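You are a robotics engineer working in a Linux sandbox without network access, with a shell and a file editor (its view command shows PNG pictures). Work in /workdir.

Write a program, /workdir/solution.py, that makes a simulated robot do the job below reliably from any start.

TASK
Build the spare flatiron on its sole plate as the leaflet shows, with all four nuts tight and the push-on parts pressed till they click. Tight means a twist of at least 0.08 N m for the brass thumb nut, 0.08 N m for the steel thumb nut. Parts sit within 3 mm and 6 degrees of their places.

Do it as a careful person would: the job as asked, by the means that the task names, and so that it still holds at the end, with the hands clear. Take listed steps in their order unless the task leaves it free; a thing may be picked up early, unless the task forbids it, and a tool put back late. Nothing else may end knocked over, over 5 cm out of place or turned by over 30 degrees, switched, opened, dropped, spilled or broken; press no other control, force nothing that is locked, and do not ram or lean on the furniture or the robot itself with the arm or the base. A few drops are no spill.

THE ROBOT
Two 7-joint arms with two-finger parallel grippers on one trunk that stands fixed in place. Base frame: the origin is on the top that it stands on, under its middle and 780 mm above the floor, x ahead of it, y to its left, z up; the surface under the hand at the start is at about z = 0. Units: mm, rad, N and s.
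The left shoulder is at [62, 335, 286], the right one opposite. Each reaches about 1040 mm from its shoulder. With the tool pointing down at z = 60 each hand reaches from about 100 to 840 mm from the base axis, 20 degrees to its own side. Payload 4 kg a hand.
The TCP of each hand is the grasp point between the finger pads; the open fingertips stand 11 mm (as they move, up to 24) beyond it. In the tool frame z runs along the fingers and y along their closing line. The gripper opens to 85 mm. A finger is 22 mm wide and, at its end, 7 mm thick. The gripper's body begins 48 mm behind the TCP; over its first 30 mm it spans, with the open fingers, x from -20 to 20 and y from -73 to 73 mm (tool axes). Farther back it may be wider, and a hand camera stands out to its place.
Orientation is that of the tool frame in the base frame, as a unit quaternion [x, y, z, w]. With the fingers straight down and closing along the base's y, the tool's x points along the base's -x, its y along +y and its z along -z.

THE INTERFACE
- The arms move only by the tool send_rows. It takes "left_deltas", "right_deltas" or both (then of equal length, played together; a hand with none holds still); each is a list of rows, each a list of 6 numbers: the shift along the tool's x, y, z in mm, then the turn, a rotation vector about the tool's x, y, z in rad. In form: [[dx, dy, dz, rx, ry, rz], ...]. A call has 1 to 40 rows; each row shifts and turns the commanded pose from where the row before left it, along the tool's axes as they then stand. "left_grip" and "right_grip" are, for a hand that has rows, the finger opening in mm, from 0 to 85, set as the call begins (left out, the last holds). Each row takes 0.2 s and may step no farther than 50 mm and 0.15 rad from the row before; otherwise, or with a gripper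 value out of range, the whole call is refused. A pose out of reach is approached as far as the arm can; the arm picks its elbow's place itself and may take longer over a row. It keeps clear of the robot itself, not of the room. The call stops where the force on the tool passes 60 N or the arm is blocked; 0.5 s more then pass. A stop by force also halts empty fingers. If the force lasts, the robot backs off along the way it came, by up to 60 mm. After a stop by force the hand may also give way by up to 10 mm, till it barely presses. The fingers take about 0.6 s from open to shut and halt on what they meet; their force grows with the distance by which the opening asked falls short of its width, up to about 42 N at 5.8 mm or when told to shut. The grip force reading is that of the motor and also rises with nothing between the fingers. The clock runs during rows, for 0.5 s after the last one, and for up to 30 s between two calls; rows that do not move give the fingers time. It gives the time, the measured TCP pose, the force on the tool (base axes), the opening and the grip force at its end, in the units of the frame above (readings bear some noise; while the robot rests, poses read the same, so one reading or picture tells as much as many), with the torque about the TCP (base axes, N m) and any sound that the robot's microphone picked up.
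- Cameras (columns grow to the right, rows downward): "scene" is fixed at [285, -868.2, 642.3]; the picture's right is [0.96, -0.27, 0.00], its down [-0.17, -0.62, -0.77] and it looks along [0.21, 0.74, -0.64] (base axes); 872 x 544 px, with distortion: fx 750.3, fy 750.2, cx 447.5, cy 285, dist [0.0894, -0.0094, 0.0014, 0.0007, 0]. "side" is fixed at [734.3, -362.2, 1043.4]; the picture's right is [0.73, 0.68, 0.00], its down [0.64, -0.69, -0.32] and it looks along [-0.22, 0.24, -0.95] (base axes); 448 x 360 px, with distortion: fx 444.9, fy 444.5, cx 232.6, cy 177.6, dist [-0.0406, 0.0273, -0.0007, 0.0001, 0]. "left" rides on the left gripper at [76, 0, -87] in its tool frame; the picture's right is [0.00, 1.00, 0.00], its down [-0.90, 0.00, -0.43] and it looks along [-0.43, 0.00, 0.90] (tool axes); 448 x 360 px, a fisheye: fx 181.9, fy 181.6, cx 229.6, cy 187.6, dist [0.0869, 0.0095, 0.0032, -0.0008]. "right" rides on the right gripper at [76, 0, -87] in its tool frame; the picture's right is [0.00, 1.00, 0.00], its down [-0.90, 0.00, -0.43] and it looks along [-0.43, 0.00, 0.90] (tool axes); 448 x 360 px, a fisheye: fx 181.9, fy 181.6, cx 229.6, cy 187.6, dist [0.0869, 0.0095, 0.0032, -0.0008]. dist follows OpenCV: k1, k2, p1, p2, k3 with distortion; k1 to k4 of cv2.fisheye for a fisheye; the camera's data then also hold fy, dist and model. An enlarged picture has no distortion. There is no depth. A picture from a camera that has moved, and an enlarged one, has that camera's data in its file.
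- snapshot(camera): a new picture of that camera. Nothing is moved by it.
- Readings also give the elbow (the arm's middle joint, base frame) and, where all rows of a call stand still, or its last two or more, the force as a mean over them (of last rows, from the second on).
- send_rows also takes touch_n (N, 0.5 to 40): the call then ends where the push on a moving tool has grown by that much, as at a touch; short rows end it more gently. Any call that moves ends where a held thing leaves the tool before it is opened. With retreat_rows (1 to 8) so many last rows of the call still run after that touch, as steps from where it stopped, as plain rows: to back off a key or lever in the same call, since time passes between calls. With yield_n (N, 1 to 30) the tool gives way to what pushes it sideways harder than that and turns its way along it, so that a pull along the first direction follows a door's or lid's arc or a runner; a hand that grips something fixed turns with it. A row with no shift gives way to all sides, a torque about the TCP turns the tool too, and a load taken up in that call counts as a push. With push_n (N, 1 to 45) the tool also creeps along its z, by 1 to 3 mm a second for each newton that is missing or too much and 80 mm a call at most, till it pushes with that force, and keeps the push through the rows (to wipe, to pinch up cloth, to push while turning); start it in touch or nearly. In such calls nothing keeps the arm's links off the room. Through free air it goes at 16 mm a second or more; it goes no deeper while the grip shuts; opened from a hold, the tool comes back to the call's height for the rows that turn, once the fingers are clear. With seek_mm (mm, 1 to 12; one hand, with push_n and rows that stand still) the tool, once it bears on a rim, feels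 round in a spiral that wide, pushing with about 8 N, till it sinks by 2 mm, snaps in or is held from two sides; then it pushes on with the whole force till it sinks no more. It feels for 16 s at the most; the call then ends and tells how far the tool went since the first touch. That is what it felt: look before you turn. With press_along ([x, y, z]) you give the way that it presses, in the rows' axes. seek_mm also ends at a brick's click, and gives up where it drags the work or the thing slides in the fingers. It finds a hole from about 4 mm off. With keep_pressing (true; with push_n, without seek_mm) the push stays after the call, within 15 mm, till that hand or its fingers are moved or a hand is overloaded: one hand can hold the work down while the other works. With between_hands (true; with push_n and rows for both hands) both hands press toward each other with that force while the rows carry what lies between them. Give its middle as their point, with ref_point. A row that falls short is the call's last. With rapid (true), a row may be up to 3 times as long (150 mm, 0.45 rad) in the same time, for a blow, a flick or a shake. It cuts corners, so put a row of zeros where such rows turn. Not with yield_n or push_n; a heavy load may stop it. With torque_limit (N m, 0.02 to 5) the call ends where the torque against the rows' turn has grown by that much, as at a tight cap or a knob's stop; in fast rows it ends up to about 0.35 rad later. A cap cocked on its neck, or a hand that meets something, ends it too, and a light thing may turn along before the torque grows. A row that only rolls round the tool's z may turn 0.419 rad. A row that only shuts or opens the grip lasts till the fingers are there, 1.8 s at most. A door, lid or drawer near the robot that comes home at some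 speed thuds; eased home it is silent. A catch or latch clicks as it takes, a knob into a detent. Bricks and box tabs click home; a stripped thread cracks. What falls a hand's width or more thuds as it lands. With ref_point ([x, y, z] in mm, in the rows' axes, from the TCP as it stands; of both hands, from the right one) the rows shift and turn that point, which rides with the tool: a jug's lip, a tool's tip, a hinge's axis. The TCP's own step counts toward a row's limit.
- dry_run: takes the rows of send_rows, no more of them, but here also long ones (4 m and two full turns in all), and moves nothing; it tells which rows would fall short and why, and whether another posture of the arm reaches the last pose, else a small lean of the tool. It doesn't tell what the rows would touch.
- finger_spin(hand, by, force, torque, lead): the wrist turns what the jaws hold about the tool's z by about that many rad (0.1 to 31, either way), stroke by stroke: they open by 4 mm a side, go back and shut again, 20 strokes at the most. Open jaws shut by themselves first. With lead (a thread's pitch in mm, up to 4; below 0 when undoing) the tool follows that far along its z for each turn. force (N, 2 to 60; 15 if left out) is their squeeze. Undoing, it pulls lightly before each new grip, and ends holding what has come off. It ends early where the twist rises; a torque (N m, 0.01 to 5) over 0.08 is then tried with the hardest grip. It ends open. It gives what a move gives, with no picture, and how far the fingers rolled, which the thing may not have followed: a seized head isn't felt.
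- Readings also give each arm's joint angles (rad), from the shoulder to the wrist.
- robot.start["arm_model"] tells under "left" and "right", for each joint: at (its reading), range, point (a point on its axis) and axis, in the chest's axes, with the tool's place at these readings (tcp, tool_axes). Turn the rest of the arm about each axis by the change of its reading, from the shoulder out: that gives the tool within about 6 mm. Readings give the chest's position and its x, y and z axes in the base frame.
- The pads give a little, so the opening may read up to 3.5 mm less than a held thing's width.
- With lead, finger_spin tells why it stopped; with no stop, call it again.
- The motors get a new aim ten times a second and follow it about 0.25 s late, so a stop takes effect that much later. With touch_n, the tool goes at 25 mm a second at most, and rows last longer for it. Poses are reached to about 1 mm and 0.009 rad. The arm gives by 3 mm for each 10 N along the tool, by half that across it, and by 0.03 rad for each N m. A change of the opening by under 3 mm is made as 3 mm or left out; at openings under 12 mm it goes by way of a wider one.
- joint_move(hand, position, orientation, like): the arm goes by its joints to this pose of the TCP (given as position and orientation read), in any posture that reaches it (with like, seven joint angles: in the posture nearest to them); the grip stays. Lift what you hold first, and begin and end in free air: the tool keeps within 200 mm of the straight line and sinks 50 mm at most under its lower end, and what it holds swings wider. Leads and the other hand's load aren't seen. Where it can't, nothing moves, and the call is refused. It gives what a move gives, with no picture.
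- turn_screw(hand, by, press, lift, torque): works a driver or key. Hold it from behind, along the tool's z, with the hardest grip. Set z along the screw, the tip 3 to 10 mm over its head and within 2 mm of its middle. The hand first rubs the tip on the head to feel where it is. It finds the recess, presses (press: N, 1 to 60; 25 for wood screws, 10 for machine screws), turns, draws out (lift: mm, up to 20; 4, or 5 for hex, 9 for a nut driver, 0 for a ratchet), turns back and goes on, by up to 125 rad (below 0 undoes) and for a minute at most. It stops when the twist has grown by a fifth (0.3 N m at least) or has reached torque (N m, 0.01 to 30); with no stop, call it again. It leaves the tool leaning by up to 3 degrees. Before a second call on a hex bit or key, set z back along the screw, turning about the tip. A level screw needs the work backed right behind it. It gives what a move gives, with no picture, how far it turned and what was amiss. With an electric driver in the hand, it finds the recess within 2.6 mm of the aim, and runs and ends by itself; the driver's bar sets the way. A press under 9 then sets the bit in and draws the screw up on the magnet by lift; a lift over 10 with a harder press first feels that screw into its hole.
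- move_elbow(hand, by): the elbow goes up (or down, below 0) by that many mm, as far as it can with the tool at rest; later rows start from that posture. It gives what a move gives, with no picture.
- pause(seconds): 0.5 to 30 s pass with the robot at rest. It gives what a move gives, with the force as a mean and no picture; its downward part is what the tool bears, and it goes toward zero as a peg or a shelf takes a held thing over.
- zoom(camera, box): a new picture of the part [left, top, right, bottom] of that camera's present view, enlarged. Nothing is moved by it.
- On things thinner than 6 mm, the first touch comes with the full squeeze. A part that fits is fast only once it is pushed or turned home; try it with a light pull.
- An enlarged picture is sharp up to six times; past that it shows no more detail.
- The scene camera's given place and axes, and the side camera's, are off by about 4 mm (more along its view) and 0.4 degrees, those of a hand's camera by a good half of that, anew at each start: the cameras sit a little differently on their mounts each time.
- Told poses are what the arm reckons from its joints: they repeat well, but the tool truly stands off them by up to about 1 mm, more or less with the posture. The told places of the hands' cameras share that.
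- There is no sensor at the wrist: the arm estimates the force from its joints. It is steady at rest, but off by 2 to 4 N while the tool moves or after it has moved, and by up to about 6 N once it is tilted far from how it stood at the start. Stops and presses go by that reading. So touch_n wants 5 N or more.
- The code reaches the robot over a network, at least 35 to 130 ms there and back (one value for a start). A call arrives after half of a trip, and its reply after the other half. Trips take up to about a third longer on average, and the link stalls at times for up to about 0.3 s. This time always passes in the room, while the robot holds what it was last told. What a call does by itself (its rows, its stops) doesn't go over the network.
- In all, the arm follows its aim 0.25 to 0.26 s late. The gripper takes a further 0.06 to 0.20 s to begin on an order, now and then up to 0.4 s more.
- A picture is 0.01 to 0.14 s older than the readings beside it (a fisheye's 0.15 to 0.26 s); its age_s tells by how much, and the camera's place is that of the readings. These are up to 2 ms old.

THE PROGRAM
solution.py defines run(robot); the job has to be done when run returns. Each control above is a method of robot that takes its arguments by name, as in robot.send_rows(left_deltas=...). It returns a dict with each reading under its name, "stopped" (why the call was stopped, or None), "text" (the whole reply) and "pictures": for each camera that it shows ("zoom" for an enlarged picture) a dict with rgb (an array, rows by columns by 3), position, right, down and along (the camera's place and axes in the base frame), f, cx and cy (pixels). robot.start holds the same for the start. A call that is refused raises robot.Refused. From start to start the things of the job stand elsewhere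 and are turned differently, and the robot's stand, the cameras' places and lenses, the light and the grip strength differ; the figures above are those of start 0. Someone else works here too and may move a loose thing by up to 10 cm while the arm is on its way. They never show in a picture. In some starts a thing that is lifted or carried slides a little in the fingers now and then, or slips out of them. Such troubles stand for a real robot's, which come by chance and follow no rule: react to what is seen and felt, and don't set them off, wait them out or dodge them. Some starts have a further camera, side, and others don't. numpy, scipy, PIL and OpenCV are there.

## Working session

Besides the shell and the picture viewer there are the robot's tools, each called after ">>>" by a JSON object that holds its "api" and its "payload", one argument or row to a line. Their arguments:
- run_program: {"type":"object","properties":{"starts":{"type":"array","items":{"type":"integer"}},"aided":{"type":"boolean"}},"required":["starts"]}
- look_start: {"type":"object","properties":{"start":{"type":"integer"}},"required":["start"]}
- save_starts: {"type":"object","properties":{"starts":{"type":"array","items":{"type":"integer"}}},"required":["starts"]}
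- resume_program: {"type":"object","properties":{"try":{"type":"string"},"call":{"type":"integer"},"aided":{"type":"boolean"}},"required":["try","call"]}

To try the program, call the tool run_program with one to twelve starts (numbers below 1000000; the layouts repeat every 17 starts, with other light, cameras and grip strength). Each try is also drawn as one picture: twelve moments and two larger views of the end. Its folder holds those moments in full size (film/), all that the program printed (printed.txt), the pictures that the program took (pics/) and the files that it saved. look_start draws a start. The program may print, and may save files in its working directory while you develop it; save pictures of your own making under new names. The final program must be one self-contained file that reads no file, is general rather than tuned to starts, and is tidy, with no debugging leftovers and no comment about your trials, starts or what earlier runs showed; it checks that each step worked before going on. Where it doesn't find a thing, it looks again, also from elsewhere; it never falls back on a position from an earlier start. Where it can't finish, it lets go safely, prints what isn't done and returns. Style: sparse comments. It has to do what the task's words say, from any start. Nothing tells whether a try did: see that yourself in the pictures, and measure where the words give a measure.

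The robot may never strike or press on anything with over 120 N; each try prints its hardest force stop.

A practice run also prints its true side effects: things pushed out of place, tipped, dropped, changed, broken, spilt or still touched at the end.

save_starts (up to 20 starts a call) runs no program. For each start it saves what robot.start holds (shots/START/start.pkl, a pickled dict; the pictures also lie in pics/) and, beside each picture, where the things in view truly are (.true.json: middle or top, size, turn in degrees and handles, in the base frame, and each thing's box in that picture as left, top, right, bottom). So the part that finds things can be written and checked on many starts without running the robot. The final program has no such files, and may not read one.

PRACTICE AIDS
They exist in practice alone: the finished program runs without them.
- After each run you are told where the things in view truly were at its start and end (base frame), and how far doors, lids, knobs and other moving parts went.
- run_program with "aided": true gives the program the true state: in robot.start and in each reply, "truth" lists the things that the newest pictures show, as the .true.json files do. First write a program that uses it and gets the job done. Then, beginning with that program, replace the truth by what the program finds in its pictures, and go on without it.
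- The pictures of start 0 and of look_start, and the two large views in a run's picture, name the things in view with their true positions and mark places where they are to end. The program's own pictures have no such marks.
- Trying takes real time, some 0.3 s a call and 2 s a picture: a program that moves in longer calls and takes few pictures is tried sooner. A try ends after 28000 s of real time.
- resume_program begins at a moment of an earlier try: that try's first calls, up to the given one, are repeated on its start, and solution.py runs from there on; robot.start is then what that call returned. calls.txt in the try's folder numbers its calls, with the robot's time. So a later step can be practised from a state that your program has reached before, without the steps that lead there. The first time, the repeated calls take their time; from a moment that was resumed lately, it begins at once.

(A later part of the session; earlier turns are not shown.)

>>> {"api": "run_program", "payload": {
  "starts": [46,47,48,49,50,51,52,53,54,55,56,57]
}}

```text
start 46: the program ran to its end; ended at 2237 s after 1366 calls; force stops 0; side effects: none; picture: runs/025_start46/film.png
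truly, at the start (base frame, mm): beige heating element middle [209.0, -116.0, 18.0], turned 45.0 degrees; black pressure plate middle [269.0, -176.0, 20.0], turned 45.0 degrees; white ceramic spacer middle [482.0, -222.0, 13.0], turned 17.0 degrees; blue thermostat middle [434.0, -208.0, 18.0], turned -136.0 degrees; brown terminal block middle [179.0, -243.0, 19.0], turned -171.0 degrees; shiny iron cover middle [582.0, 236.0, 29.0], turned 45.0 degrees; red iron deck middle [641.0, 160.0, 21.0], turned 45.0 degrees; brass thumb nut middle [390.0, -149.0, 14.0], turned -19.0 degrees; brass thumb nut middle [547.0, -149.0, 14.0], turned 131.0 degrees; yellow spindle middle [438.0, -158.0, 15.0], turned -28.0 degrees; green thermal fuse middle [336.0, -192.0, 16.0], turned -138.0 degrees; steel thumb nut middle [336.0, -80.0, 15.0], turned -23.0 degrees; steel thumb nut middle [332.0, -239.0, 15.0], turned -171.0 degrees; black temperature knob middle [459.0, -104.0, 15.0], turned -98.0 degrees; red iron handle middle [749.0, 122.0, 22.0], turned 18.0 degrees; small pilot bulb middle [562.0, -16.0, 15.0], turned 77.0 degrees
truly, at the end (base frame, mm): beige heating element middle [444.0, 13.0, 18.0], turned 44.0 degrees; black pressure plate middle [444.0, 12.0, 23.0], turned 45.0 degrees; white ceramic spacer middle [443.0, 12.0, 31.0], turned 0.0 degrees; blue thermostat middle [449.0, 18.0, 44.0], turned 42.0 degrees; brown terminal block middle [388.0, -43.0, 26.0], turned -135.0 degrees; shiny iron cover middle [446.0, 14.0, 36.0], turned 45.0 degrees; red iron deck middle [437.0, 6.0, 60.0], turned 45.0 degrees; brass thumb nut middle [409.0, 5.0, 32.0], turned -150.0 degrees; brass thumb nut middle [435.0, -23.0, 32.0], turned 45.0 degrees; yellow spindle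 middle [443.0, 12.0, 61.0], turned -48.0 degrees; green thermal fuse middle [388.0, -43.0, 36.0], turned 53.0 degrees; steel thumb nut middle [483.0, 51.0, 71.0], turned -68.0 degrees; steel thumb nut middle [403.0, -27.0, 71.0], turned 8.0 degrees; black temperature knob middle [443.0, 13.0, 75.0], turned 82.0 degrees; red iron handle middle [443.0, 11.0, 103.0], turned 45.0 degrees; small pilot bulb middle [481.0, 49.0, 142.0], turned -39.0 degrees
18 built []

start 47: the program ran to its end; ended at 2638 s after 1536 calls; force stops 0; side effects: none; picture: runs/025_start47/film.png
truly, at the start (base frame, mm): beige heating element middle [244.0, -152.0, 18.0], turned 45.0 degrees; black pressure plate middle [304.0, -212.0, 20.0], turned 45.0 degrees; white ceramic spacer middle [529.0, -113.0, 13.0], turned -93.0 degrees; blue thermostat middle [476.0, -157.0, 18.0], turned -55.0 degrees; brown terminal block middle [417.0, -345.0, 19.0], turned -178.0 degrees; shiny iron cover middle [618.0, 200.0, 29.0], turned 45.0 degrees; red iron deck middle [677.0, 125.0, 21.0], turned 45.0 degrees; brass thumb nut middle [324.0, -416.0, 5.0], turned -133.0 degrees; brass thumb nut middle [554.0, -214.0, 14.0], turned 7.0 degrees; yellow spindle middle [355.0, -97.0, 15.0], turned 177.0 degrees; green thermal fuse middle [324.0, -328.0, 16.0], turned 156.0 degrees; steel thumb nut middle [434.0, -177.0, 15.0], turned -60.0 degrees; steel thumb nut middle [385.0, -417.0, 8.0], turned -133.0 degrees; black temperature knob middle [397.0, -132.0, 15.0], turned -59.0 degrees; red iron handle middle [718.0, 47.0, 22.0], turned 54.0 degrees; small pilot bulb middle [815.0, 39.0, 15.0], turned 62.0 degrees
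truly, at the end (base frame, mm): beige heating element middle [478.0, -26.0, 18.0], turned 44.0 degrees; black pressure plate middle [478.0, -26.0, 23.0], turned 44.0 degrees; blue thermostat middle [484.0, -20.0, 44.0], turned 44.0 degrees; brown terminal block middle [422.0, -79.0, 26.0], turned 44.0 degrees; shiny iron cover middle [480.0, -24.0, 36.0], turned 44.0 degrees; red iron deck middle [472.0, -31.0, 60.0], turned 44.0 degrees; brass thumb nut middle [443.0, -32.0, 32.0], turned 68.0 degrees; brass thumb nut middle [469.0, -60.0, 32.0], turned 67.0 degrees; yellow spindle middle [478.0, -25.0, 61.0], turned -72.0 degrees; green thermal fuse middle [422.0, -79.0, 36.0], turned -9.0 degrees; steel thumb nut middle [518.0, 14.0, 71.0], turned 149.0 degrees; steel thumb nut middle [437.0, -64.0, 71.0], turned -171.0 degrees; black temperature knob middle [478.0, -25.0, 75.0], turned 128.0 degrees; red iron handle middle [477.0, -25.0, 103.0], turned 44.0 degrees; small pilot bulb middle [516.0, 12.0, 142.0], turned -67.0 degrees; orange lamp lens middle [516.0, 12.0, 142.0], turned -113.0 degrees
18 built []

start 48: the program ran to its end; ended at 2396 s after 1436 calls; force stops 0; side effects: none; picture: runs/025_start48/film.png
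truly, at the start (base frame, mm): beige heating element middle [244.0, -152.0, 18.0], turned 45.0 degrees; black pressure plate middle [304.0, -212.0, 20.0], turned 45.0 degrees; white ceramic spacer middle [225.0, -289.0, 13.0], turned -121.0 degrees; blue thermostat middle [267.0, -318.0, 18.0], turned 133.0 degrees; brown terminal block middle [494.0, -132.0, 19.0], turned -48.0 degrees; shiny iron cover middle [618.0, 200.0, 29.0], turned 45.0 degrees; red iron deck middle [677.0, 125.0, 21.0], turned 45.0 degrees; brass thumb nut middle [302.0, -383.0, 7.0], turned 132.0 degrees; brass thumb nut middle [535.0, -270.0, 5.0], turned 108.0 degrees; yellow spindle middle [367.0, -118.0, 15.0], turned -168.0 degrees; green thermal fuse middle [583.0, -220.0, 7.0], turned -22.0 degrees; steel thumb nut middle [444.0, -317.0, 15.0], turned 39.0 degrees; steel thumb nut middle [760.0, -39.0, 6.0], turned 111.0 degrees; black temperature knob middle [421.0, -199.0, 15.0], turned 2.0 degrees; red iron handle middle [742.0, 71.0, 47.0], turned 45.0 degrees; small pilot bulb middle [555.0, -99.0, 15.0], turned 4.0 degrees
truly, at the end (base frame, mm): beige heating element middle [480.0, -24.0, 18.0], turned 45.0 degrees; black pressure plate middle [479.0, -23.0, 23.0], turned 45.0 degrees; white ceramic spacer middle [480.0, -23.0, 31.0], turned -166.0 degrees; blue thermostat middle [486.0, -17.0, 44.0], turned 45.0 degrees; brown terminal block middle [424.0, -79.0, 26.0], turned -135.0 degrees; shiny iron cover middle [482.0, -21.0, 36.0], turned 45.0 degrees; red iron deck middle [473.0, -29.0, 60.0], turned 45.0 degrees; brass thumb nut middle [471.0, -58.0, 32.0], turned -64.0 degrees; brass thumb nut middle [445.0, -31.0, 32.0], turned -108.0 degrees; yellow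 spindle middle [480.0, -23.0, 61.0], turned -72.0 degrees; green thermal fuse middle [424.0, -79.0, 36.0], turned -127.0 degrees; steel thumb nut middle [439.0, -62.0, 71.0], turned -137.0 degrees; steel thumb nut middle [519.0, 16.0, 71.0], turned 68.0 degrees; black temperature knob middle [480.0, -23.0, 75.0], turned 91.0 degrees; red iron handle middle [479.0, -23.0, 103.0], turned 45.0 degrees; small pilot bulb middle [517.0, 15.0, 142.0], turned -100.0 degrees
18 built []

start 49: the program ran to its end; ended at 2599 s after 1523 calls; force stops 0; side effects: none; picture: runs/025_start49/film.png
truly, at the start (base frame, mm): beige heating element middle [244.0, -152.0, 18.0], turned 45.0 degrees; black pressure plate middle [304.0, -212.0, 20.0], turned 45.0 degrees; white ceramic spacer middle [392.0, -308.0, 13.0], turned 112.0 degrees; blue thermostat middle [285.0, -370.0, 14.0], turned 124.0 degrees; brown terminal block middle [353.0, -279.0, 19.0], turned 114.0 degrees; shiny iron cover middle [618.0, 200.0, 29.0], turned 45.0 degrees; red iron deck middle [677.0, 125.0, 21.0], turned 45.0 degrees; brass thumb nut middle [527.0, -236.0, 14.0], turned -91.0 degrees; brass thumb nut middle [378.0, -137.0, 14.0], turned -92.0 degrees; yellow spindle middle [214.0, -279.0, 15.0], turned 172.0 degrees; green thermal fuse middle [474.0, -330.0, 7.0], turned 77.0 degrees; steel thumb nut middle [600.0, -198.0, 8.0], turned -144.0 degrees; steel thumb nut middle [392.0, -378.0, 15.0], turned 32.0 degrees; black temperature knob middle [547.0, -112.0, 15.0], turned 63.0 degrees; red iron handle middle [742.0, 71.0, 47.0], turned 45.0 degrees; small pilot bulb middle [590.0, -33.0, 15.0], turned 26.0 degrees
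truly, at the end (base frame, mm): beige heating element middle [478.0, -26.0, 18.0], turned 44.0 degrees; black pressure plate middle [478.0, -25.0, 23.0], turned 44.0 degrees; white ceramic spacer middle [478.0, -25.0, 31.0], turned -142.0 degrees; blue thermostat middle [483.0, -21.0, 44.0], turned 45.0 degrees; brown terminal block middle [421.0, -80.0, 26.0], turned 44.0 degrees; shiny iron cover middle [480.0, -22.0, 36.0], turned 44.0 degrees; red iron deck middle [471.0, -32.0, 60.0], turned 44.0 degrees; brass thumb nut middle [443.0, -33.0, 32.0], turned -53.0 degrees; brass thumb nut middle [469.0, -60.0, 32.0], turned -115.0 degrees; yellow spindle middle [478.0, -26.0, 61.0], turned -64.0 degrees; green thermal fuse middle [421.0, -80.0, 36.0], turned -29.0 degrees; steel thumb nut middle [437.0, -64.0, 71.0], turned 124.0 degrees; steel thumb nut middle [518.0, 14.0, 71.0], turned 46.0 degrees; black temperature knob middle [478.0, -26.0, 75.0], turned -122.0 degrees; red iron handle middle [477.0, -26.0, 103.0], turned 44.0 degrees; small pilot bulb middle [516.0, 12.0, 142.0], turned -55.0 degrees
18 built []

start 50: the program ran to its end; ended at 2436 s after 1442 calls; force stops 0; side effects: none; picture: runs/025_start50/film.png
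truly, at the start (base frame, mm): beige heating element middle [244.0, -152.0, 18.0], turned 45.0 degrees; black pressure plate middle [304.0, -212.0, 20.0], turned 45.0 degrees; white ceramic spacer middle [513.0, -122.0, 13.0], turned -89.0 degrees; blue thermostat middle [488.0, -226.0, 18.0], turned 138.0 degrees; brown terminal block middle [292.0, -387.0, 10.0], turned 23.0 degrees; shiny iron cover middle [618.0, 200.0, 29.0], turned 45.0 degrees; red iron deck middle [677.0, 125.0, 21.0], turned 45.0 degrees; brass thumb nut middle [588.0, -216.0, 5.0], turned -18.0 degrees; brass thumb nut middle [234.0, -333.0, 5.0], turned 68.0 degrees; yellow spindle middle [436.0, -311.0, 15.0], turned -95.0 degrees; green thermal fuse middle [276.0, -342.0, 16.0], turned -9.0 degrees; steel thumb nut middle [391.0, -113.0, 15.0], turned -56.0 degrees; steel thumb nut middle [402.0, -366.0, 15.0], turned 4.0 degrees; black temperature knob middle [374.0, -275.0, 15.0], turned -50.0 degrees; red iron handle middle [771.0, 109.0, 22.0], turned -124.0 degrees; small pilot bulb middle [640.0, 11.0, 15.0], turned -160.0 degrees
truly, at the end (base frame, mm): beige heating element middle [478.0, -25.0, 18.0], turned 44.0 degrees; black pressure plate middle [478.0, -25.0, 23.0], turned 44.0 degrees; blue thermostat middle [484.0, -20.0, 44.0], turned 44.0 degrees; brown terminal block middle [423.0, -80.0, 26.0], turned -136.0 degrees; shiny iron cover middle [480.0, -24.0, 36.0], turned 44.0 degrees; red iron deck middle [472.0, -31.0, 60.0], turned 44.0 degrees; brass thumb nut middle [470.0, -59.0, 32.0], turned -175.0 degrees; brass thumb nut middle [443.0, -32.0, 32.0], turned -22.0 degrees; yellow spindle middle [478.0, -26.0, 61.0], turned -47.0 degrees; green thermal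 fuse middle [423.0, -80.0, 36.0], turned 95.0 degrees; steel thumb nut middle [438.0, -64.0, 71.0], turned -45.0 degrees; steel thumb nut middle [518.0, 14.0, 71.0], turned 7.0 degrees; black temperature knob middle [478.0, -26.0, 75.0], turned 45.0 degrees; red iron handle middle [477.0, -26.0, 103.0], turned 44.0 degrees; small pilot bulb middle [516.0, 12.0, 142.0], turned -116.0 degrees; orange lamp lens middle [516.0, 12.0, 142.0], turned -108.0 degrees
18 built []

start 51: the program ran to its end; ended at 2445 s after 1433 calls; force stops 0; side effects: none; picture: runs/025_start51/film.png
truly, at the start (base frame, mm): beige heating element middle [244.0, -152.0, 18.0], turned 45.0 degrees; black pressure plate middle [304.0, -212.0, 20.0], turned 45.0 degrees; white ceramic spacer middle [337.0, -335.0, 13.0], turned 78.0 degrees; blue thermostat middle [603.0, -173.0, 18.0], turned -135.0 degrees; brown terminal block middle [228.0, -281.0, 19.0], turned 79.0 degrees; shiny iron cover middle [618.0, 200.0, 29.0], turned 45.0 degrees; red iron deck middle [677.0, 125.0, 21.0], turned 45.0 degrees; brass thumb nut middle [342.0, -425.0, 7.0], turned -43.0 degrees; brass thumb nut middle [473.0, -131.0, 14.0], turned -100.0 degrees; yellow spindle middle [264.0, -375.0, 6.0], turned 78.0 degrees; green thermal fuse middle [525.0, -243.0, 16.0], turned -163.0 degrees; steel thumb nut middle [392.0, -366.0, 15.0], turned 103.0 degrees; steel thumb nut middle [452.0, -254.0, 15.0], turned 120.0 degrees; black temperature knob middle [408.0, -141.0, 15.0], turned -61.0 degrees; red iron handle middle [749.0, -26.0, 22.0], turned -129.0 degrees; small pilot bulb middle [616.0, 16.0, 15.0], turned -102.0 degrees
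truly, at the end (base frame, mm): beige heating element middle [480.0, -23.0, 18.0], turned 44.0 degrees; black pressure plate middle [479.0, -23.0, 23.0], turned 44.0 degrees; white ceramic spacer middle [479.0, -23.0, 31.0], turned -71.0 degrees; blue thermostat middle [485.0, -18.0, 44.0], turned 48.0 degrees; brown terminal block middle [423.0, -79.0, 26.0], turned 45.0 degrees; shiny iron cover middle [481.0, -22.0, 36.0], turned 45.0 degrees; red iron deck middle [472.0, -30.0, 60.0], turned 45.0 degrees; brass thumb nut middle [471.0, -58.0, 32.0], turned -127.0 degrees; brass thumb nut middle [444.0, -31.0, 32.0], turned -111.0 degrees; yellow spindle middle [479.0, -23.0, 61.0], turned 87.0 degrees; green thermal fuse middle [423.0, -79.0, 36.0], turned 1.0 degrees; steel thumb nut middle [439.0, -63.0, 71.0], turned -110.0 degrees; steel thumb nut middle [519.0, 16.0, 71.0], turned 52.0 degrees; black temperature knob middle [479.0, -23.0, 75.0], turned 111.0 degrees; red iron handle middle [478.0, -24.0, 103.0], turned 45.0 degrees; small pilot bulb middle [516.0, 14.0, 142.0], turned -55.0 degrees
18 built []

start 52: the program ran to its end; ended at 2604 s after 1553 calls; force stops 0; side effects: none; picture: runs/025_start52/film.png
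truly, at the start (base frame, mm): beige heating element middle [244.0, -152.0, 18.0], turned 45.0 degrees; black pressure plate middle [304.0, -212.0, 20.0], turned 45.0 degrees; white ceramic spacer middle [420.0, -222.0, 13.0], turned 174.0 degrees; blue thermostat middle [480.0, -124.0, 18.0], turned 35.0 degrees; brown terminal block middle [487.0, -285.0, 19.0], turned -176.0 degrees; shiny iron cover middle [618.0, 200.0, 29.0], turned 45.0 degrees; red iron deck middle [677.0, 125.0, 21.0], turned 45.0 degrees; brass thumb nut middle [545.0, -260.0, 5.0], turned 30.0 degrees; brass thumb nut middle [603.0, -186.0, 5.0], turned 26.0 degrees; yellow spindle middle [345.0, -121.0, 15.0], turned 179.0 degrees; green thermal fuse middle [196.0, -236.0, 16.0], turned -163.0 degrees; steel thumb nut middle [356.0, -308.0, 15.0], turned 129.0 degrees; steel thumb nut middle [399.0, -118.0, 15.0], turned 6.0 degrees; black temperature knob middle [390.0, -347.0, 15.0], turned 145.0 degrees; red iron handle middle [827.0, 90.0, 22.0], turned 88.0 degrees; small pilot bulb middle [651.0, -51.0, 15.0], turned 149.0 degrees
truly, at the end (base frame, mm): beige heating element middle [478.0, -25.0, 18.0], turned 44.0 degrees; black pressure plate middle [477.0, -26.0, 23.0], turned 44.0 degrees; white ceramic spacer middle [477.0, -25.0, 31.0], turned 40.0 degrees; blue thermostat middle [483.0, -20.0, 44.0], turned 44.0 degrees; brown terminal block middle [422.0, -80.0, 26.0], turned -136.0 degrees; shiny iron cover middle [480.0, -22.0, 36.0], turned 45.0 degrees; red iron deck middle [472.0, -32.0, 60.0], turned 45.0 degrees; brass thumb nut middle [469.0, -60.0, 32.0], turned 22.0 degrees; brass thumb nut middle [443.0, -33.0, 32.0], turned -51.0 degrees; yellow spindle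 middle [477.0, -25.0, 61.0], turned -73.0 degrees; green thermal fuse middle [422.0, -80.0, 36.0], turned 46.0 degrees; steel thumb nut middle [517.0, 14.0, 71.0], turned 158.0 degrees; steel thumb nut middle [437.0, -64.0, 71.0], turned 142.0 degrees; black temperature knob middle [477.0, -25.0, 75.0], turned -110.0 degrees; red iron handle middle [477.0, -26.0, 103.0], turned 45.0 degrees; orange lamp lens middle [515.0, 12.0, 142.0], turned -108.0 degrees
18 built []

start 53: the program ran to its end; ended at 2238 s after 1387 calls; force stops 0; side effects: none; picture: runs/025_start53/film.png
truly, at the start (base frame, mm): beige heating element middle [209.0, -116.0, 18.0], turned 45.0 degrees; black pressure plate middle [269.0, -176.0, 20.0], turned 45.0 degrees; white ceramic spacer middle [407.0, -202.0, 13.0], turned -34.0 degrees; blue thermostat middle [444.0, -114.0, 18.0], turned -177.0 degrees; brown terminal block middle [170.0, -220.0, 19.0], turned -169.0 degrees; shiny iron cover middle [582.0, 236.0, 29.0], turned 45.0 degrees; red iron deck middle [641.0, 160.0, 21.0], turned 45.0 degrees; brass thumb nut middle [344.0, -332.0, 14.0], turned 139.0 degrees; brass thumb nut middle [513.0, -213.0, 7.0], turned 57.0 degrees; yellow spindle middle [333.0, -179.0, 15.0], turned -131.0 degrees; green thermal fuse middle [478.0, -48.0, 16.0], turned 106.0 degrees; steel thumb nut middle [285.0, -268.0, 15.0], turned 113.0 degrees; steel thumb nut middle [454.0, -271.0, 8.0], turned 51.0 degrees; black temperature knob middle [479.0, -161.0, 15.0], turned -60.0 degrees; red iron handle middle [740.0, 100.0, 22.0], turned -151.0 degrees; small pilot bulb middle [582.0, 65.0, 15.0], turned -145.0 degrees
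truly, at the end (base frame, mm): beige heating element middle [443.0, 12.0, 18.0], turned 45.0 degrees; black pressure plate middle [443.0, 11.0, 23.0], turned 45.0 degrees; white ceramic spacer middle [443.0, 11.0, 31.0], turned -130.0 degrees; blue thermostat middle [449.0, 18.0, 44.0], turned 44.0 degrees; brown terminal block middle [387.0, -43.0, 26.0], turned -135.0 degrees; shiny iron cover middle [445.0, 14.0, 36.0], turned 45.0 degrees; red iron deck middle [437.0, 5.0, 60.0], turned 44.0 degrees; brass thumb nut middle [408.0, 4.0, 32.0], turned 99.0 degrees; brass thumb nut middle [435.0, -23.0, 32.0], turned -84.0 degrees; yellow spindle middle [443.0, 12.0, 61.0], turned -73.0 degrees; green thermal fuse middle [387.0, -43.0, 36.0], turned -164.0 degrees; steel thumb nut middle [483.0, 51.0, 71.0], turned -96.0 degrees; steel thumb nut middle [403.0, -28.0, 71.0], turned -70.0 degrees; black temperature knob middle [443.0, 12.0, 75.0], turned -48.0 degrees; red iron handle middle [443.0, 11.0, 103.0], turned 44.0 degrees; small pilot bulb middle [481.0, 48.0, 142.0], turned -71.0 degrees
18 built []

start 54: the program ran to its end; ended at 2694 s after 1596 calls; force stops 0; side effects: none; picture: runs/025_start54/film.png
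truly, at the start (base frame, mm): beige heating element middle [244.0, -152.0, 18.0], turned 45.0 degrees; black pressure plate middle [304.0, -212.0, 20.0], turned 45.0 degrees; white ceramic spacer middle [356.0, -445.0, 4.0], turned -162.0 degrees; blue thermostat middle [374.0, -264.0, 18.0], turned 59.0 degrees; brown terminal block middle [457.0, -262.0, 19.0], turned -37.0 degrees; shiny iron cover middle [618.0, 200.0, 29.0], turned 45.0 degrees; red iron deck middle [677.0, 125.0, 21.0], turned 45.0 degrees; brass thumb nut middle [326.0, -373.0, 14.0], turned -119.0 degrees; brass thumb nut middle [462.0, -138.0, 14.0], turned 73.0 degrees; yellow spindle middle [389.0, -373.0, 15.0], turned -146.0 degrees; green thermal fuse middle [342.0, -313.0, 16.0], turned 63.0 degrees; steel thumb nut middle [301.0, -298.0, 15.0], turned 33.0 degrees; steel thumb nut middle [200.0, -260.0, 15.0], turned -142.0 degrees; black temperature knob middle [535.0, -124.0, 15.0], turned -178.0 degrees; red iron handle middle [752.0, 51.0, 22.0], turned 90.0 degrees; small pilot bulb middle [672.0, -58.0, 15.0], turned -178.0 degrees
truly, at the end (base frame, mm): beige heating element middle [478.0, -25.0, 18.0], turned 44.0 degrees; black pressure plate middle [479.0, -26.0, 23.0], turned 44.0 degrees; white ceramic spacer middle [478.0, -25.0, 31.0], turned 80.0 degrees; blue thermostat middle [484.0, -19.0, 44.0], turned 44.0 degrees; brown terminal block middle [422.0, -79.0, 26.0], turned -136.0 degrees; shiny iron cover middle [481.0, -23.0, 36.0], turned 44.0 degrees; red iron deck middle [472.0, -31.0, 60.0], turned 44.0 degrees; brass thumb nut middle [443.0, -32.0, 32.0], turned -13.0 degrees; brass thumb nut middle [470.0, -60.0, 32.0], turned 135.0 degrees; yellow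 spindle middle [478.0, -25.0, 61.0], turned -72.0 degrees; green thermal fuse middle [422.0, -79.0, 36.0], turned -102.0 degrees; steel thumb nut middle [518.0, 14.0, 71.0], turned -125.0 degrees; steel thumb nut middle [438.0, -64.0, 71.0], turned 23.0 degrees; black temperature knob middle [478.0, -25.0, 75.0], turned -4.0 degrees; red iron handle middle [478.0, -25.0, 103.0], turned 44.0 degrees; small pilot bulb middle [517.0, 12.0, 142.0], turned -114.0 degrees
18 built []

start 55: the program ran to its end; ended at 2327 s after 1391 calls; force stops 0; side effects: none; picture: runs/025_start55/film.png
truly, at the start (base frame, mm): beige heating element middle [244.0, -152.0, 18.0], turned 45.0 degrees; black pressure plate middle [304.0, -212.0, 20.0], turned 45.0 degrees; white ceramic spacer middle [320.0, -383.0, 13.0], turned -15.0 degrees; blue thermostat middle [393.0, -324.0, 18.0], turned -110.0 degrees; brown terminal block middle [381.0, -240.0, 19.0], turned -120.0 degrees; shiny iron cover middle [618.0, 200.0, 29.0], turned 45.0 degrees; red iron deck middle [677.0, 125.0, 21.0], turned 45.0 degrees; brass thumb nut middle [406.0, -132.0, 14.0], turned -97.0 degrees; brass thumb nut middle [588.0, -167.0, 14.0], turned -122.0 degrees; yellow spindle middle [349.0, -78.0, 15.0], turned 127.0 degrees; green thermal fuse middle [322.0, -291.0, 16.0], turned -43.0 degrees; steel thumb nut middle [545.0, -179.0, 15.0], turned -107.0 degrees; steel thumb nut middle [344.0, -116.0, 15.0], turned -39.0 degrees; black temperature knob middle [490.0, -294.0, 13.0], turned 8.0 degrees; red iron handle middle [790.0, 40.0, 22.0], turned 8.0 degrees; small pilot bulb middle [553.0, -76.0, 15.0], turned -152.0 degrees
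truly, at the end (base frame, mm): beige heating element middle [478.0, -25.0, 18.0], turned 44.0 degrees; black pressure plate middle [477.0, -25.0, 23.0], turned 44.0 degrees; white ceramic spacer middle [478.0, -25.0, 31.0], turned -179.0 degrees; blue thermostat middle [483.0, -20.0, 44.0], turned 44.0 degrees; brown terminal block middle [422.0, -80.0, 26.0], turned 44.0 degrees; shiny iron cover middle [481.0, -24.0, 36.0], turned 44.0 degrees; red iron deck middle [472.0, -31.0, 60.0], turned 45.0 degrees; brass thumb nut middle [443.0, -33.0, 32.0], turned 160.0 degrees; brass thumb nut middle [469.0, -60.0, 32.0], turned -2.0 degrees; yellow spindle middle [477.0, -25.0, 61.0], turned -72.0 degrees; green thermal fuse middle [422.0, -80.0, 36.0], turned -178.0 degrees; steel thumb nut middle [518.0, 14.0, 71.0], turned 73.0 degrees; steel thumb nut middle [437.0, -64.0, 71.0], turned 19.0 degrees; black temperature knob middle [477.0, -25.0, 75.0], turned 137.0 degrees; red iron handle middle [477.0, -26.0, 103.0], turned 44.0 degrees; small pilot bulb middle [516.0, 12.0, 142.0], turned -113.0 degrees
18 built []

start 56: the program ran to its end; ended at 2377 s after 1412 calls; force stops 0; side effects: none; picture: runs/025_start56/film.png
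truly, at the start (base frame, mm): beige heating element middle [244.0, -152.0, 18.0], turned 45.0 degrees; black pressure plate middle [304.0, -212.0, 20.0], turned 45.0 degrees; white ceramic spacer middle [339.0, -380.0, 13.0], turned -122.0 degrees; blue thermostat middle [491.0, -277.0, 18.0], turned -16.0 degrees; brown terminal block middle [207.0, -303.0, 14.0], turned 93.0 degrees; shiny iron cover middle [618.0, 200.0, 29.0], turned 45.0 degrees; red iron deck middle [677.0, 125.0, 21.0], turned 45.0 degrees; brass thumb nut middle [265.0, -309.0, 14.0], turned -26.0 degrees; brass thumb nut middle [391.0, -217.0, 14.0], turned 32.0 degrees; yellow spindle middle [600.0, -194.0, 9.0], turned -2.0 degrees; green thermal fuse middle [375.0, -327.0, 16.0], turned -78.0 degrees; steel thumb nut middle [353.0, -84.0, 15.0], turned 75.0 degrees; steel thumb nut middle [434.0, -286.0, 15.0], turned 38.0 degrees; black temperature knob middle [515.0, -117.0, 15.0], turned -65.0 degrees; red iron handle middle [730.0, -15.0, 22.0], turned 63.0 degrees; small pilot bulb middle [597.0, 33.0, 15.0], turned 155.0 degrees
truly, at the end (base frame, mm): beige heating element middle [478.0, -25.0, 18.0], turned 44.0 degrees; black pressure plate middle [478.0, -25.0, 23.0], turned 44.0 degrees; white ceramic spacer middle [477.0, -25.0, 31.0], turned 176.0 degrees; blue thermostat middle [483.0, -19.0, 44.0], turned 45.0 degrees; brown terminal block middle [422.0, -79.0, 26.0], turned 43.0 degrees; shiny iron cover middle [480.0, -22.0, 36.0], turned 45.0 degrees; red iron deck middle [472.0, -31.0, 60.0], turned 44.0 degrees; brass thumb nut middle [470.0, -59.0, 32.0], turned 65.0 degrees; brass thumb nut middle [443.0, -32.0, 32.0], turned 87.0 degrees; yellow spindle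 middle [478.0, -25.0, 61.0], turned -68.0 degrees; green thermal fuse middle [422.0, -79.0, 36.0], turned 131.0 degrees; steel thumb nut middle [438.0, -64.0, 71.0], turned 118.0 degrees; steel thumb nut middle [518.0, 14.0, 71.0], turned 23.0 degrees; black temperature knob middle [478.0, -25.0, 75.0], turned 9.0 degrees; red iron handle middle [478.0, -25.0, 103.0], turned 44.0 degrees; small pilot bulb middle [517.0, 12.0, 142.0], turned -112.0 degrees
18 built []

start 57: the program ran to its end; ended at 2812 s after 1723 calls; force stops 0; side effects: none; picture: runs/025_start57/film.png
truly, at the start (base frame, mm): beige heating element middle [244.0, -152.0, 18.0], turned 45.0 degrees; black pressure plate middle [304.0, -212.0, 20.0], turned 45.0 degrees; white ceramic spacer middle [508.0, -210.0, 13.0], turned 30.0 degrees; blue thermostat middle [194.0, -279.0, 15.0], turned 46.0 degrees; brown terminal block middle [489.0, -141.0, 19.0], turned 1.0 degrees; shiny iron cover middle [618.0, 200.0, 29.0], turned 45.0 degrees; red iron deck middle [677.0, 125.0, 21.0], turned 45.0 degrees; brass thumb nut middle [368.0, -86.0, 14.0], turned -148.0 degrees; brass thumb nut middle [310.0, -362.0, 14.0], turned 86.0 degrees; yellow spindle middle [249.0, -342.0, 6.0], turned -18.0 degrees; green thermal fuse middle [501.0, -299.0, 6.0], turned 47.0 degrees; steel thumb nut middle [518.0, -103.0, 15.0], turned -94.0 degrees; steel thumb nut middle [422.0, -152.0, 15.0], turned 151.0 degrees; black temperature knob middle [551.0, -173.0, 15.0], turned -129.0 degrees; red iron handle middle [701.0, -40.0, 22.0], turned 65.0 degrees; small pilot bulb middle [545.0, -53.0, 15.0], turned -24.0 degrees
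truly, at the end (base frame, mm): beige heating element middle [479.0, -25.0, 18.0], turned 44.0 degrees; black pressure plate middle [478.0, -25.0, 23.0], turned 44.0 degrees; white ceramic spacer middle [478.0, -25.0, 31.0], turned 72.0 degrees; blue thermostat middle [484.0, -18.0, 43.0], turned 45.0 degrees; brown terminal block middle [423.0, -79.0, 26.0], turned -136.0 degrees; shiny iron cover middle [483.0, -21.0, 57.0], turned 44.0 degrees; red iron deck middle [677.0, 125.0, 21.0], turned 45.0 degrees; brass thumb nut middle [470.0, -59.0, 32.0], turned -131.0 degrees; brass thumb nut middle [444.0, -32.0, 32.0], turned 100.0 degrees; yellow spindle middle [480.0, -23.0, 61.0], turned -70.0 degrees; green thermal fuse middle [423.0, -79.0, 36.0], turned -102.0 degrees; steel thumb nut middle [518.0, -103.0, 15.0], turned -94.0 degrees; steel thumb nut middle [422.0, -152.0, 15.0], turned 151.0 degrees; black temperature knob middle [551.0, -173.0, 15.0], turned -129.0 degrees; red iron handle middle [701.0, -40.0, 22.0], turned 65.0 degrees; small pilot bulb middle [544.0, -55.0, 15.0], turned -114.0 degrees
FAILED cover Hopeless('no cover is to be seen')
9 built []
```

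```bash
cd /workdir && grep TROUBLE runs/025_*/log.txt | cut -c1-220; echo; awk '/===== cover/{p=1} p' runs/025_start57/log.txt | cut -c1-260 | head -150
```

```text
runs/025_start49/log.txt:[550 1089s] TROUBLE thermostat the part left the fingers
runs/025_start50/log.txt:[234 365s] TROUBLE left brass nut the part is not where it was
runs/025_start52/log.txt:[755 1375s] TROUBLE cover the part slid in the fingers
runs/025_start52/log.txt:[1258 2230s] TROUBLE handle the part slid in the fingers
runs/025_start54/log.txt:[483 927s] TROUBLE thermostat the part is not where it was
runs/025_start55/log.txt:[1152 2017s] TROUBLE bulb the part is not where it was
runs/025_start57/log.txt:[459 881s] TROUBLE spacer the part is not where it was
runs/025_start57/log.txt:[622 1165s] TROUBLE spindle the arm found no way
runs/025_start57/log.txt:[627 1170s] TROUBLE spindle the arm found no way
runs/025_start57/log.txt:[632 1175s] TROUBLE spindle the arm found no way
runs/025_start57/log.txt:[637 1179s] TROUBLE spindle the arm found no way
runs/025_start57/log.txt:[642 1182s] TROUBLE spindle the arm found no way
runs/025_start57/log.txt:[647 1186s] TROUBLE spindle the arm found no way
runs/025_start57/log.txt:[652 1189s] TROUBLE spindle the arm found no way
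runs/025_start57/log.txt:[657 1193s] TROUBLE spindle the arm found no way
runs/025_start57/log.txt:[662 1196s] TROUBLE spindle the arm found no way
runs/025_start57/log.txt:[667 1200s] TROUBLE spindle the arm found no way
runs/025_start57/log.txt:[923 1542s] TROUBLE cover the part slid in the fingers
runs/025_start57/log.txt:[1010 1643s] TROUBLE cover it stands too high

[877 1491s] ===== cover real 3332 cpu 292
[890 1507s] measure cover [ 0.43  0.07 -1.51] [ 0.    0.   -0.49] [np.float64(0.69)] 0.0
[890 1507s]    views #67 pick cover
[890 1507s] plan True left w 58 tool [-0.  0. -1.] tips 32.0 merit 7.23 lean 0.0 goal [-0.72 -0.7   0.   -0.   -0.   -1.  ]
[895 1513s] grip 58.1 45.3 [-1.7  0.6 -1.3] [-0.53 -0.27 -0.14]
[895 1513s] sight [array([-84.,  84.,  -0.]), array([-84., -84.,   0.])] [1. 1.] 56.91 18
[903 1522s] pins [-0.26 -0.18 -1.32] [ 0.    0.   -0.13] 0.75 4
[903 1522s]    views #68 pins cover
[907 1525s]   held [-0.84 -0.03  0.38] [-0.3  -0.89 -0.44] 0.7 58.1
[907 1525s]   held [-0.89  0.    0.61] [-0.04 -1.2  -0.41] 0.71 58.1
[907 1525s]    views #69 held cover
[909 1529s] touch [ 0.15 -0.3  28.07] [-1.4  1.  -2.8]
[910 1530s] touch [ 1.48  0.12 26.08] [-0.3  0.4 -2.2]
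[911 1533s] sight [array([-84.,  84.,  -2.]), array([-84., -84.,  -1.])] [1. 1.] 56.47 18
[919 1539s] pins [-0.18  0.15 -0.37] [ 0.   -0.    0.02] 0.62 4
[919 1539s]    views #70 pins cover
[923 1542s]   held [ 0.34  0.21 -1.21] [-0.11 -5.52  0.16] 0.72 58.1
[923 1542s]   held [ 0.2   0.02 -0.6 ] [ 0.15 -7.33 -0.08] 0.75 58.1
[923 1542s]    views #71 held cover
[923 1542s] TROUBLE cover the part slid in the fingers
[929 1552s]   held [ 0.31 -0.22  0.48] [ 0.36 -1.93 -0.05] 0.76 58.1
[929 1552s]   held [ 0.3  -0.21  0.57] [ 0.38 -2.03 -0.04] 0.76 58.1
[929 1552s]    views #72 held cover
[931 1556s] put down [-0.52 -0.12 -1.99] [-1.2  0.1  1. ]
[942 1568s] realign pressure plate [0.87, 0.78] 0.56 0.01
[942 1568s]    views #73 realign
[951 1578s] review 2  cover:66/t0 | leads cpu 300
[951 1578s]    views #74 review
[964 1597s] measure cover [ 0.98 -0.72 -1.78] [0.   0.   0.26] [np.float64(0.65)] 0.0
[964 1597s]    views #75 pick cover
[964 1597s] plan True right w 58 tool [-0.  0. -1.] tips 32.0 merit 7.23 lean 0.0 goal [ 0.72  0.7  -0.   -0.   -0.   -1.  ]
[969 1603s] grip 58.1 45.5 [0.9 0.  1.2] [-0.02 -0.69 -0.36]
[969 1603s] sight [array([ 0., 84.,  0.]), array([  0., -84.,  -0.])] [1. 1.] 54.92 18
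[977 1612s] pins [ 0.14 -0.61  0.91] [-0.    0.    0.16] 0.73 4
[977 1612s]    views #76 pins cover
[981 1615s]   held [ 0.28 -0.16  0.09] [-0.02  0.33  0.2 ] 0.62 58.1
[981 1615s]   held [ 0.33 -0.16  0.1 ] [-0.02  0.33  0.2 ] 0.63 58.1
[981 1615s]    views #77 held cover
[983 1619s] touch [ 0.43  1.02 26.86] [-0.3  0.5  0.7]
[984 1620s] touch [ 0.02  0.55 25.54] [-0.3  0.7 -0.3]
[985 1622s] sight [array([-0., 84., -0.]), array([ -0., -84.,  -0.])] [1. 1.] 54.98 18
[993 1628s] pins [-0.08  0.25 -0.16] [-0.    0.   -0.08] 0.7 4
[993 1628s]    views #78 pins cover
[997 1631s]   held [ 0.07 -0.06 -0.05] [-0.01  0.5   0.03] 0.62 58.1
[997 1631s]   held [-0.98 -0.11 -0.32] [-0.09  1.1   0.03] 0.62 58.1
[997 1631s]    views #79 held cover
[999 1636s] touch [ 0.76  0.47 19.96] [0.5 1.4 1.1]
[1000 1637s] touch [ 0.96 -0.09 18.47] [1.8 0.3 0.6]
[1010 1643s] inspect [1.56 1.34 9.57] [ 2.42 -3.    0.26] 0.33
[1010 1643s]    views #80 inspect cover
[1010 1643s] TROUBLE cover it stands too high
[1021 1658s] realign pressure plate [0.06, 0.21] 33.01 0.04
[1021 1658s]    views #81 realign
[1152 1869s] survey [501.59 -50.95   9.56] 45.14 0.63 0.35 [1.17 1.19 1.18]
[1152 1869s] review 30  deck:79/t0 handle:73/t91 lamp_cap:78/t90 knob:71/t180 cord_sleeve:71/t95 steel_nut:69/t0 steel_nut:63/t0 | leads bulb:55 bulb:52 bulb:52 cpu 362
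[1152 1869s]    views #82 review
[1163 1912s] review 2  bulb:62/t90 | leads cpu 370
[1163 1912s]    views #83 review
[1172 1928s] review 2  | leads cpu 372
[1172 1928s]    views #84 review
[1180 1940s] REFUSED right [ 218.7 -190.7  205. ] [ 0.66  0.34  0.03  1.98 -0.06  1.37 -2.16] [  53.07 -146.93  200.9 ] [ 1.26  0.35 -0.73  2.09  0.27  1.36  2.55] it found no way there; nothing moved
[1185 1956s]    reply move_elbow {'hand': 'right', 'by': 42.190894166298904} |  | right hand out of reach, approached as far as the arm can: row 1
[1341 2222s] survey [501.79 -50.76   9.5 ] 45.04 0.65 0.33 [1.18 1.19 1.18]
[1341 2222s] review 36  deck:80/t0 handle:75/t91 lamp_cap:73/t90 cord_sleeve:67/t95 knob:66/t0 steel_nut:61/t0 steel_nut:60/t0 bulb:58/t0 | leads cpu 436
[1341 2222s]    views #85 review
[1353 2266s] review 2  bulb:58/t90 | leads bulb:49 cpu 443
[1353 2266s]    views #86 review
[1361 2281s] REFUSED left [ 182.7 -210.2  227. ] [ 1.15  0.61 -0.01  1.33 -0.37  1.19  0.55] [   7.95 -189.58  204.65] [ 1.98  0.55 -0.    1.62  0.66  1.02 -0.78] it found no way there; nothing moved
[1366 2291s]    reply move_elbow {'hand': 'left', 'by': 102.20487756063267} |  | left hand out of reach, approached as far as the arm can: row 1
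[1517 2482s] survey [501.49 -50.41   9.82] 45.0 0.7 0.31 [1.19 1.2  1.19]
[1517 2482s] review 36  deck:81/t0 handle:71/t91 lamp_cap:74/t90 knob:69/t0 steel_nut:66/t0 cord_sleeve:65/t95 steel_nut:63/t0 bulb:60/t90 | leads cpu 506
[1517 2482s]    views #87 review
[1695 2777s] survey [501.96 -50.75   9.62] 45.1 0.61 0.29 [1.18 1.2  1.18]
[1695 2777s] review 36  deck:79/t0 handle:72/t91 knob:73/t180 lamp_cap:74/t90 steel_nut:69/t0 cord_sleeve:66/t95 steel_nut:64/t0 bulb:60/t0 | leads cpu 567
[1695 2777s]    views #88 review
[1695 2777s] FAILED cover Traceback (most recent call last):
  File "solution.py", line 2514, in run
    B.build(name)
    ~~~~~~~^^^^^^
  File "solution.py", line 2362, in build
    body = self.find(step.kind, self.seat_of(step)[:3, 3], near)
  File "solution.py", line 1860, in find
    raise Hopeless(f'no {kind.name} is to be seen')
<run_path>.Hopeless: no cover is to be seen
```

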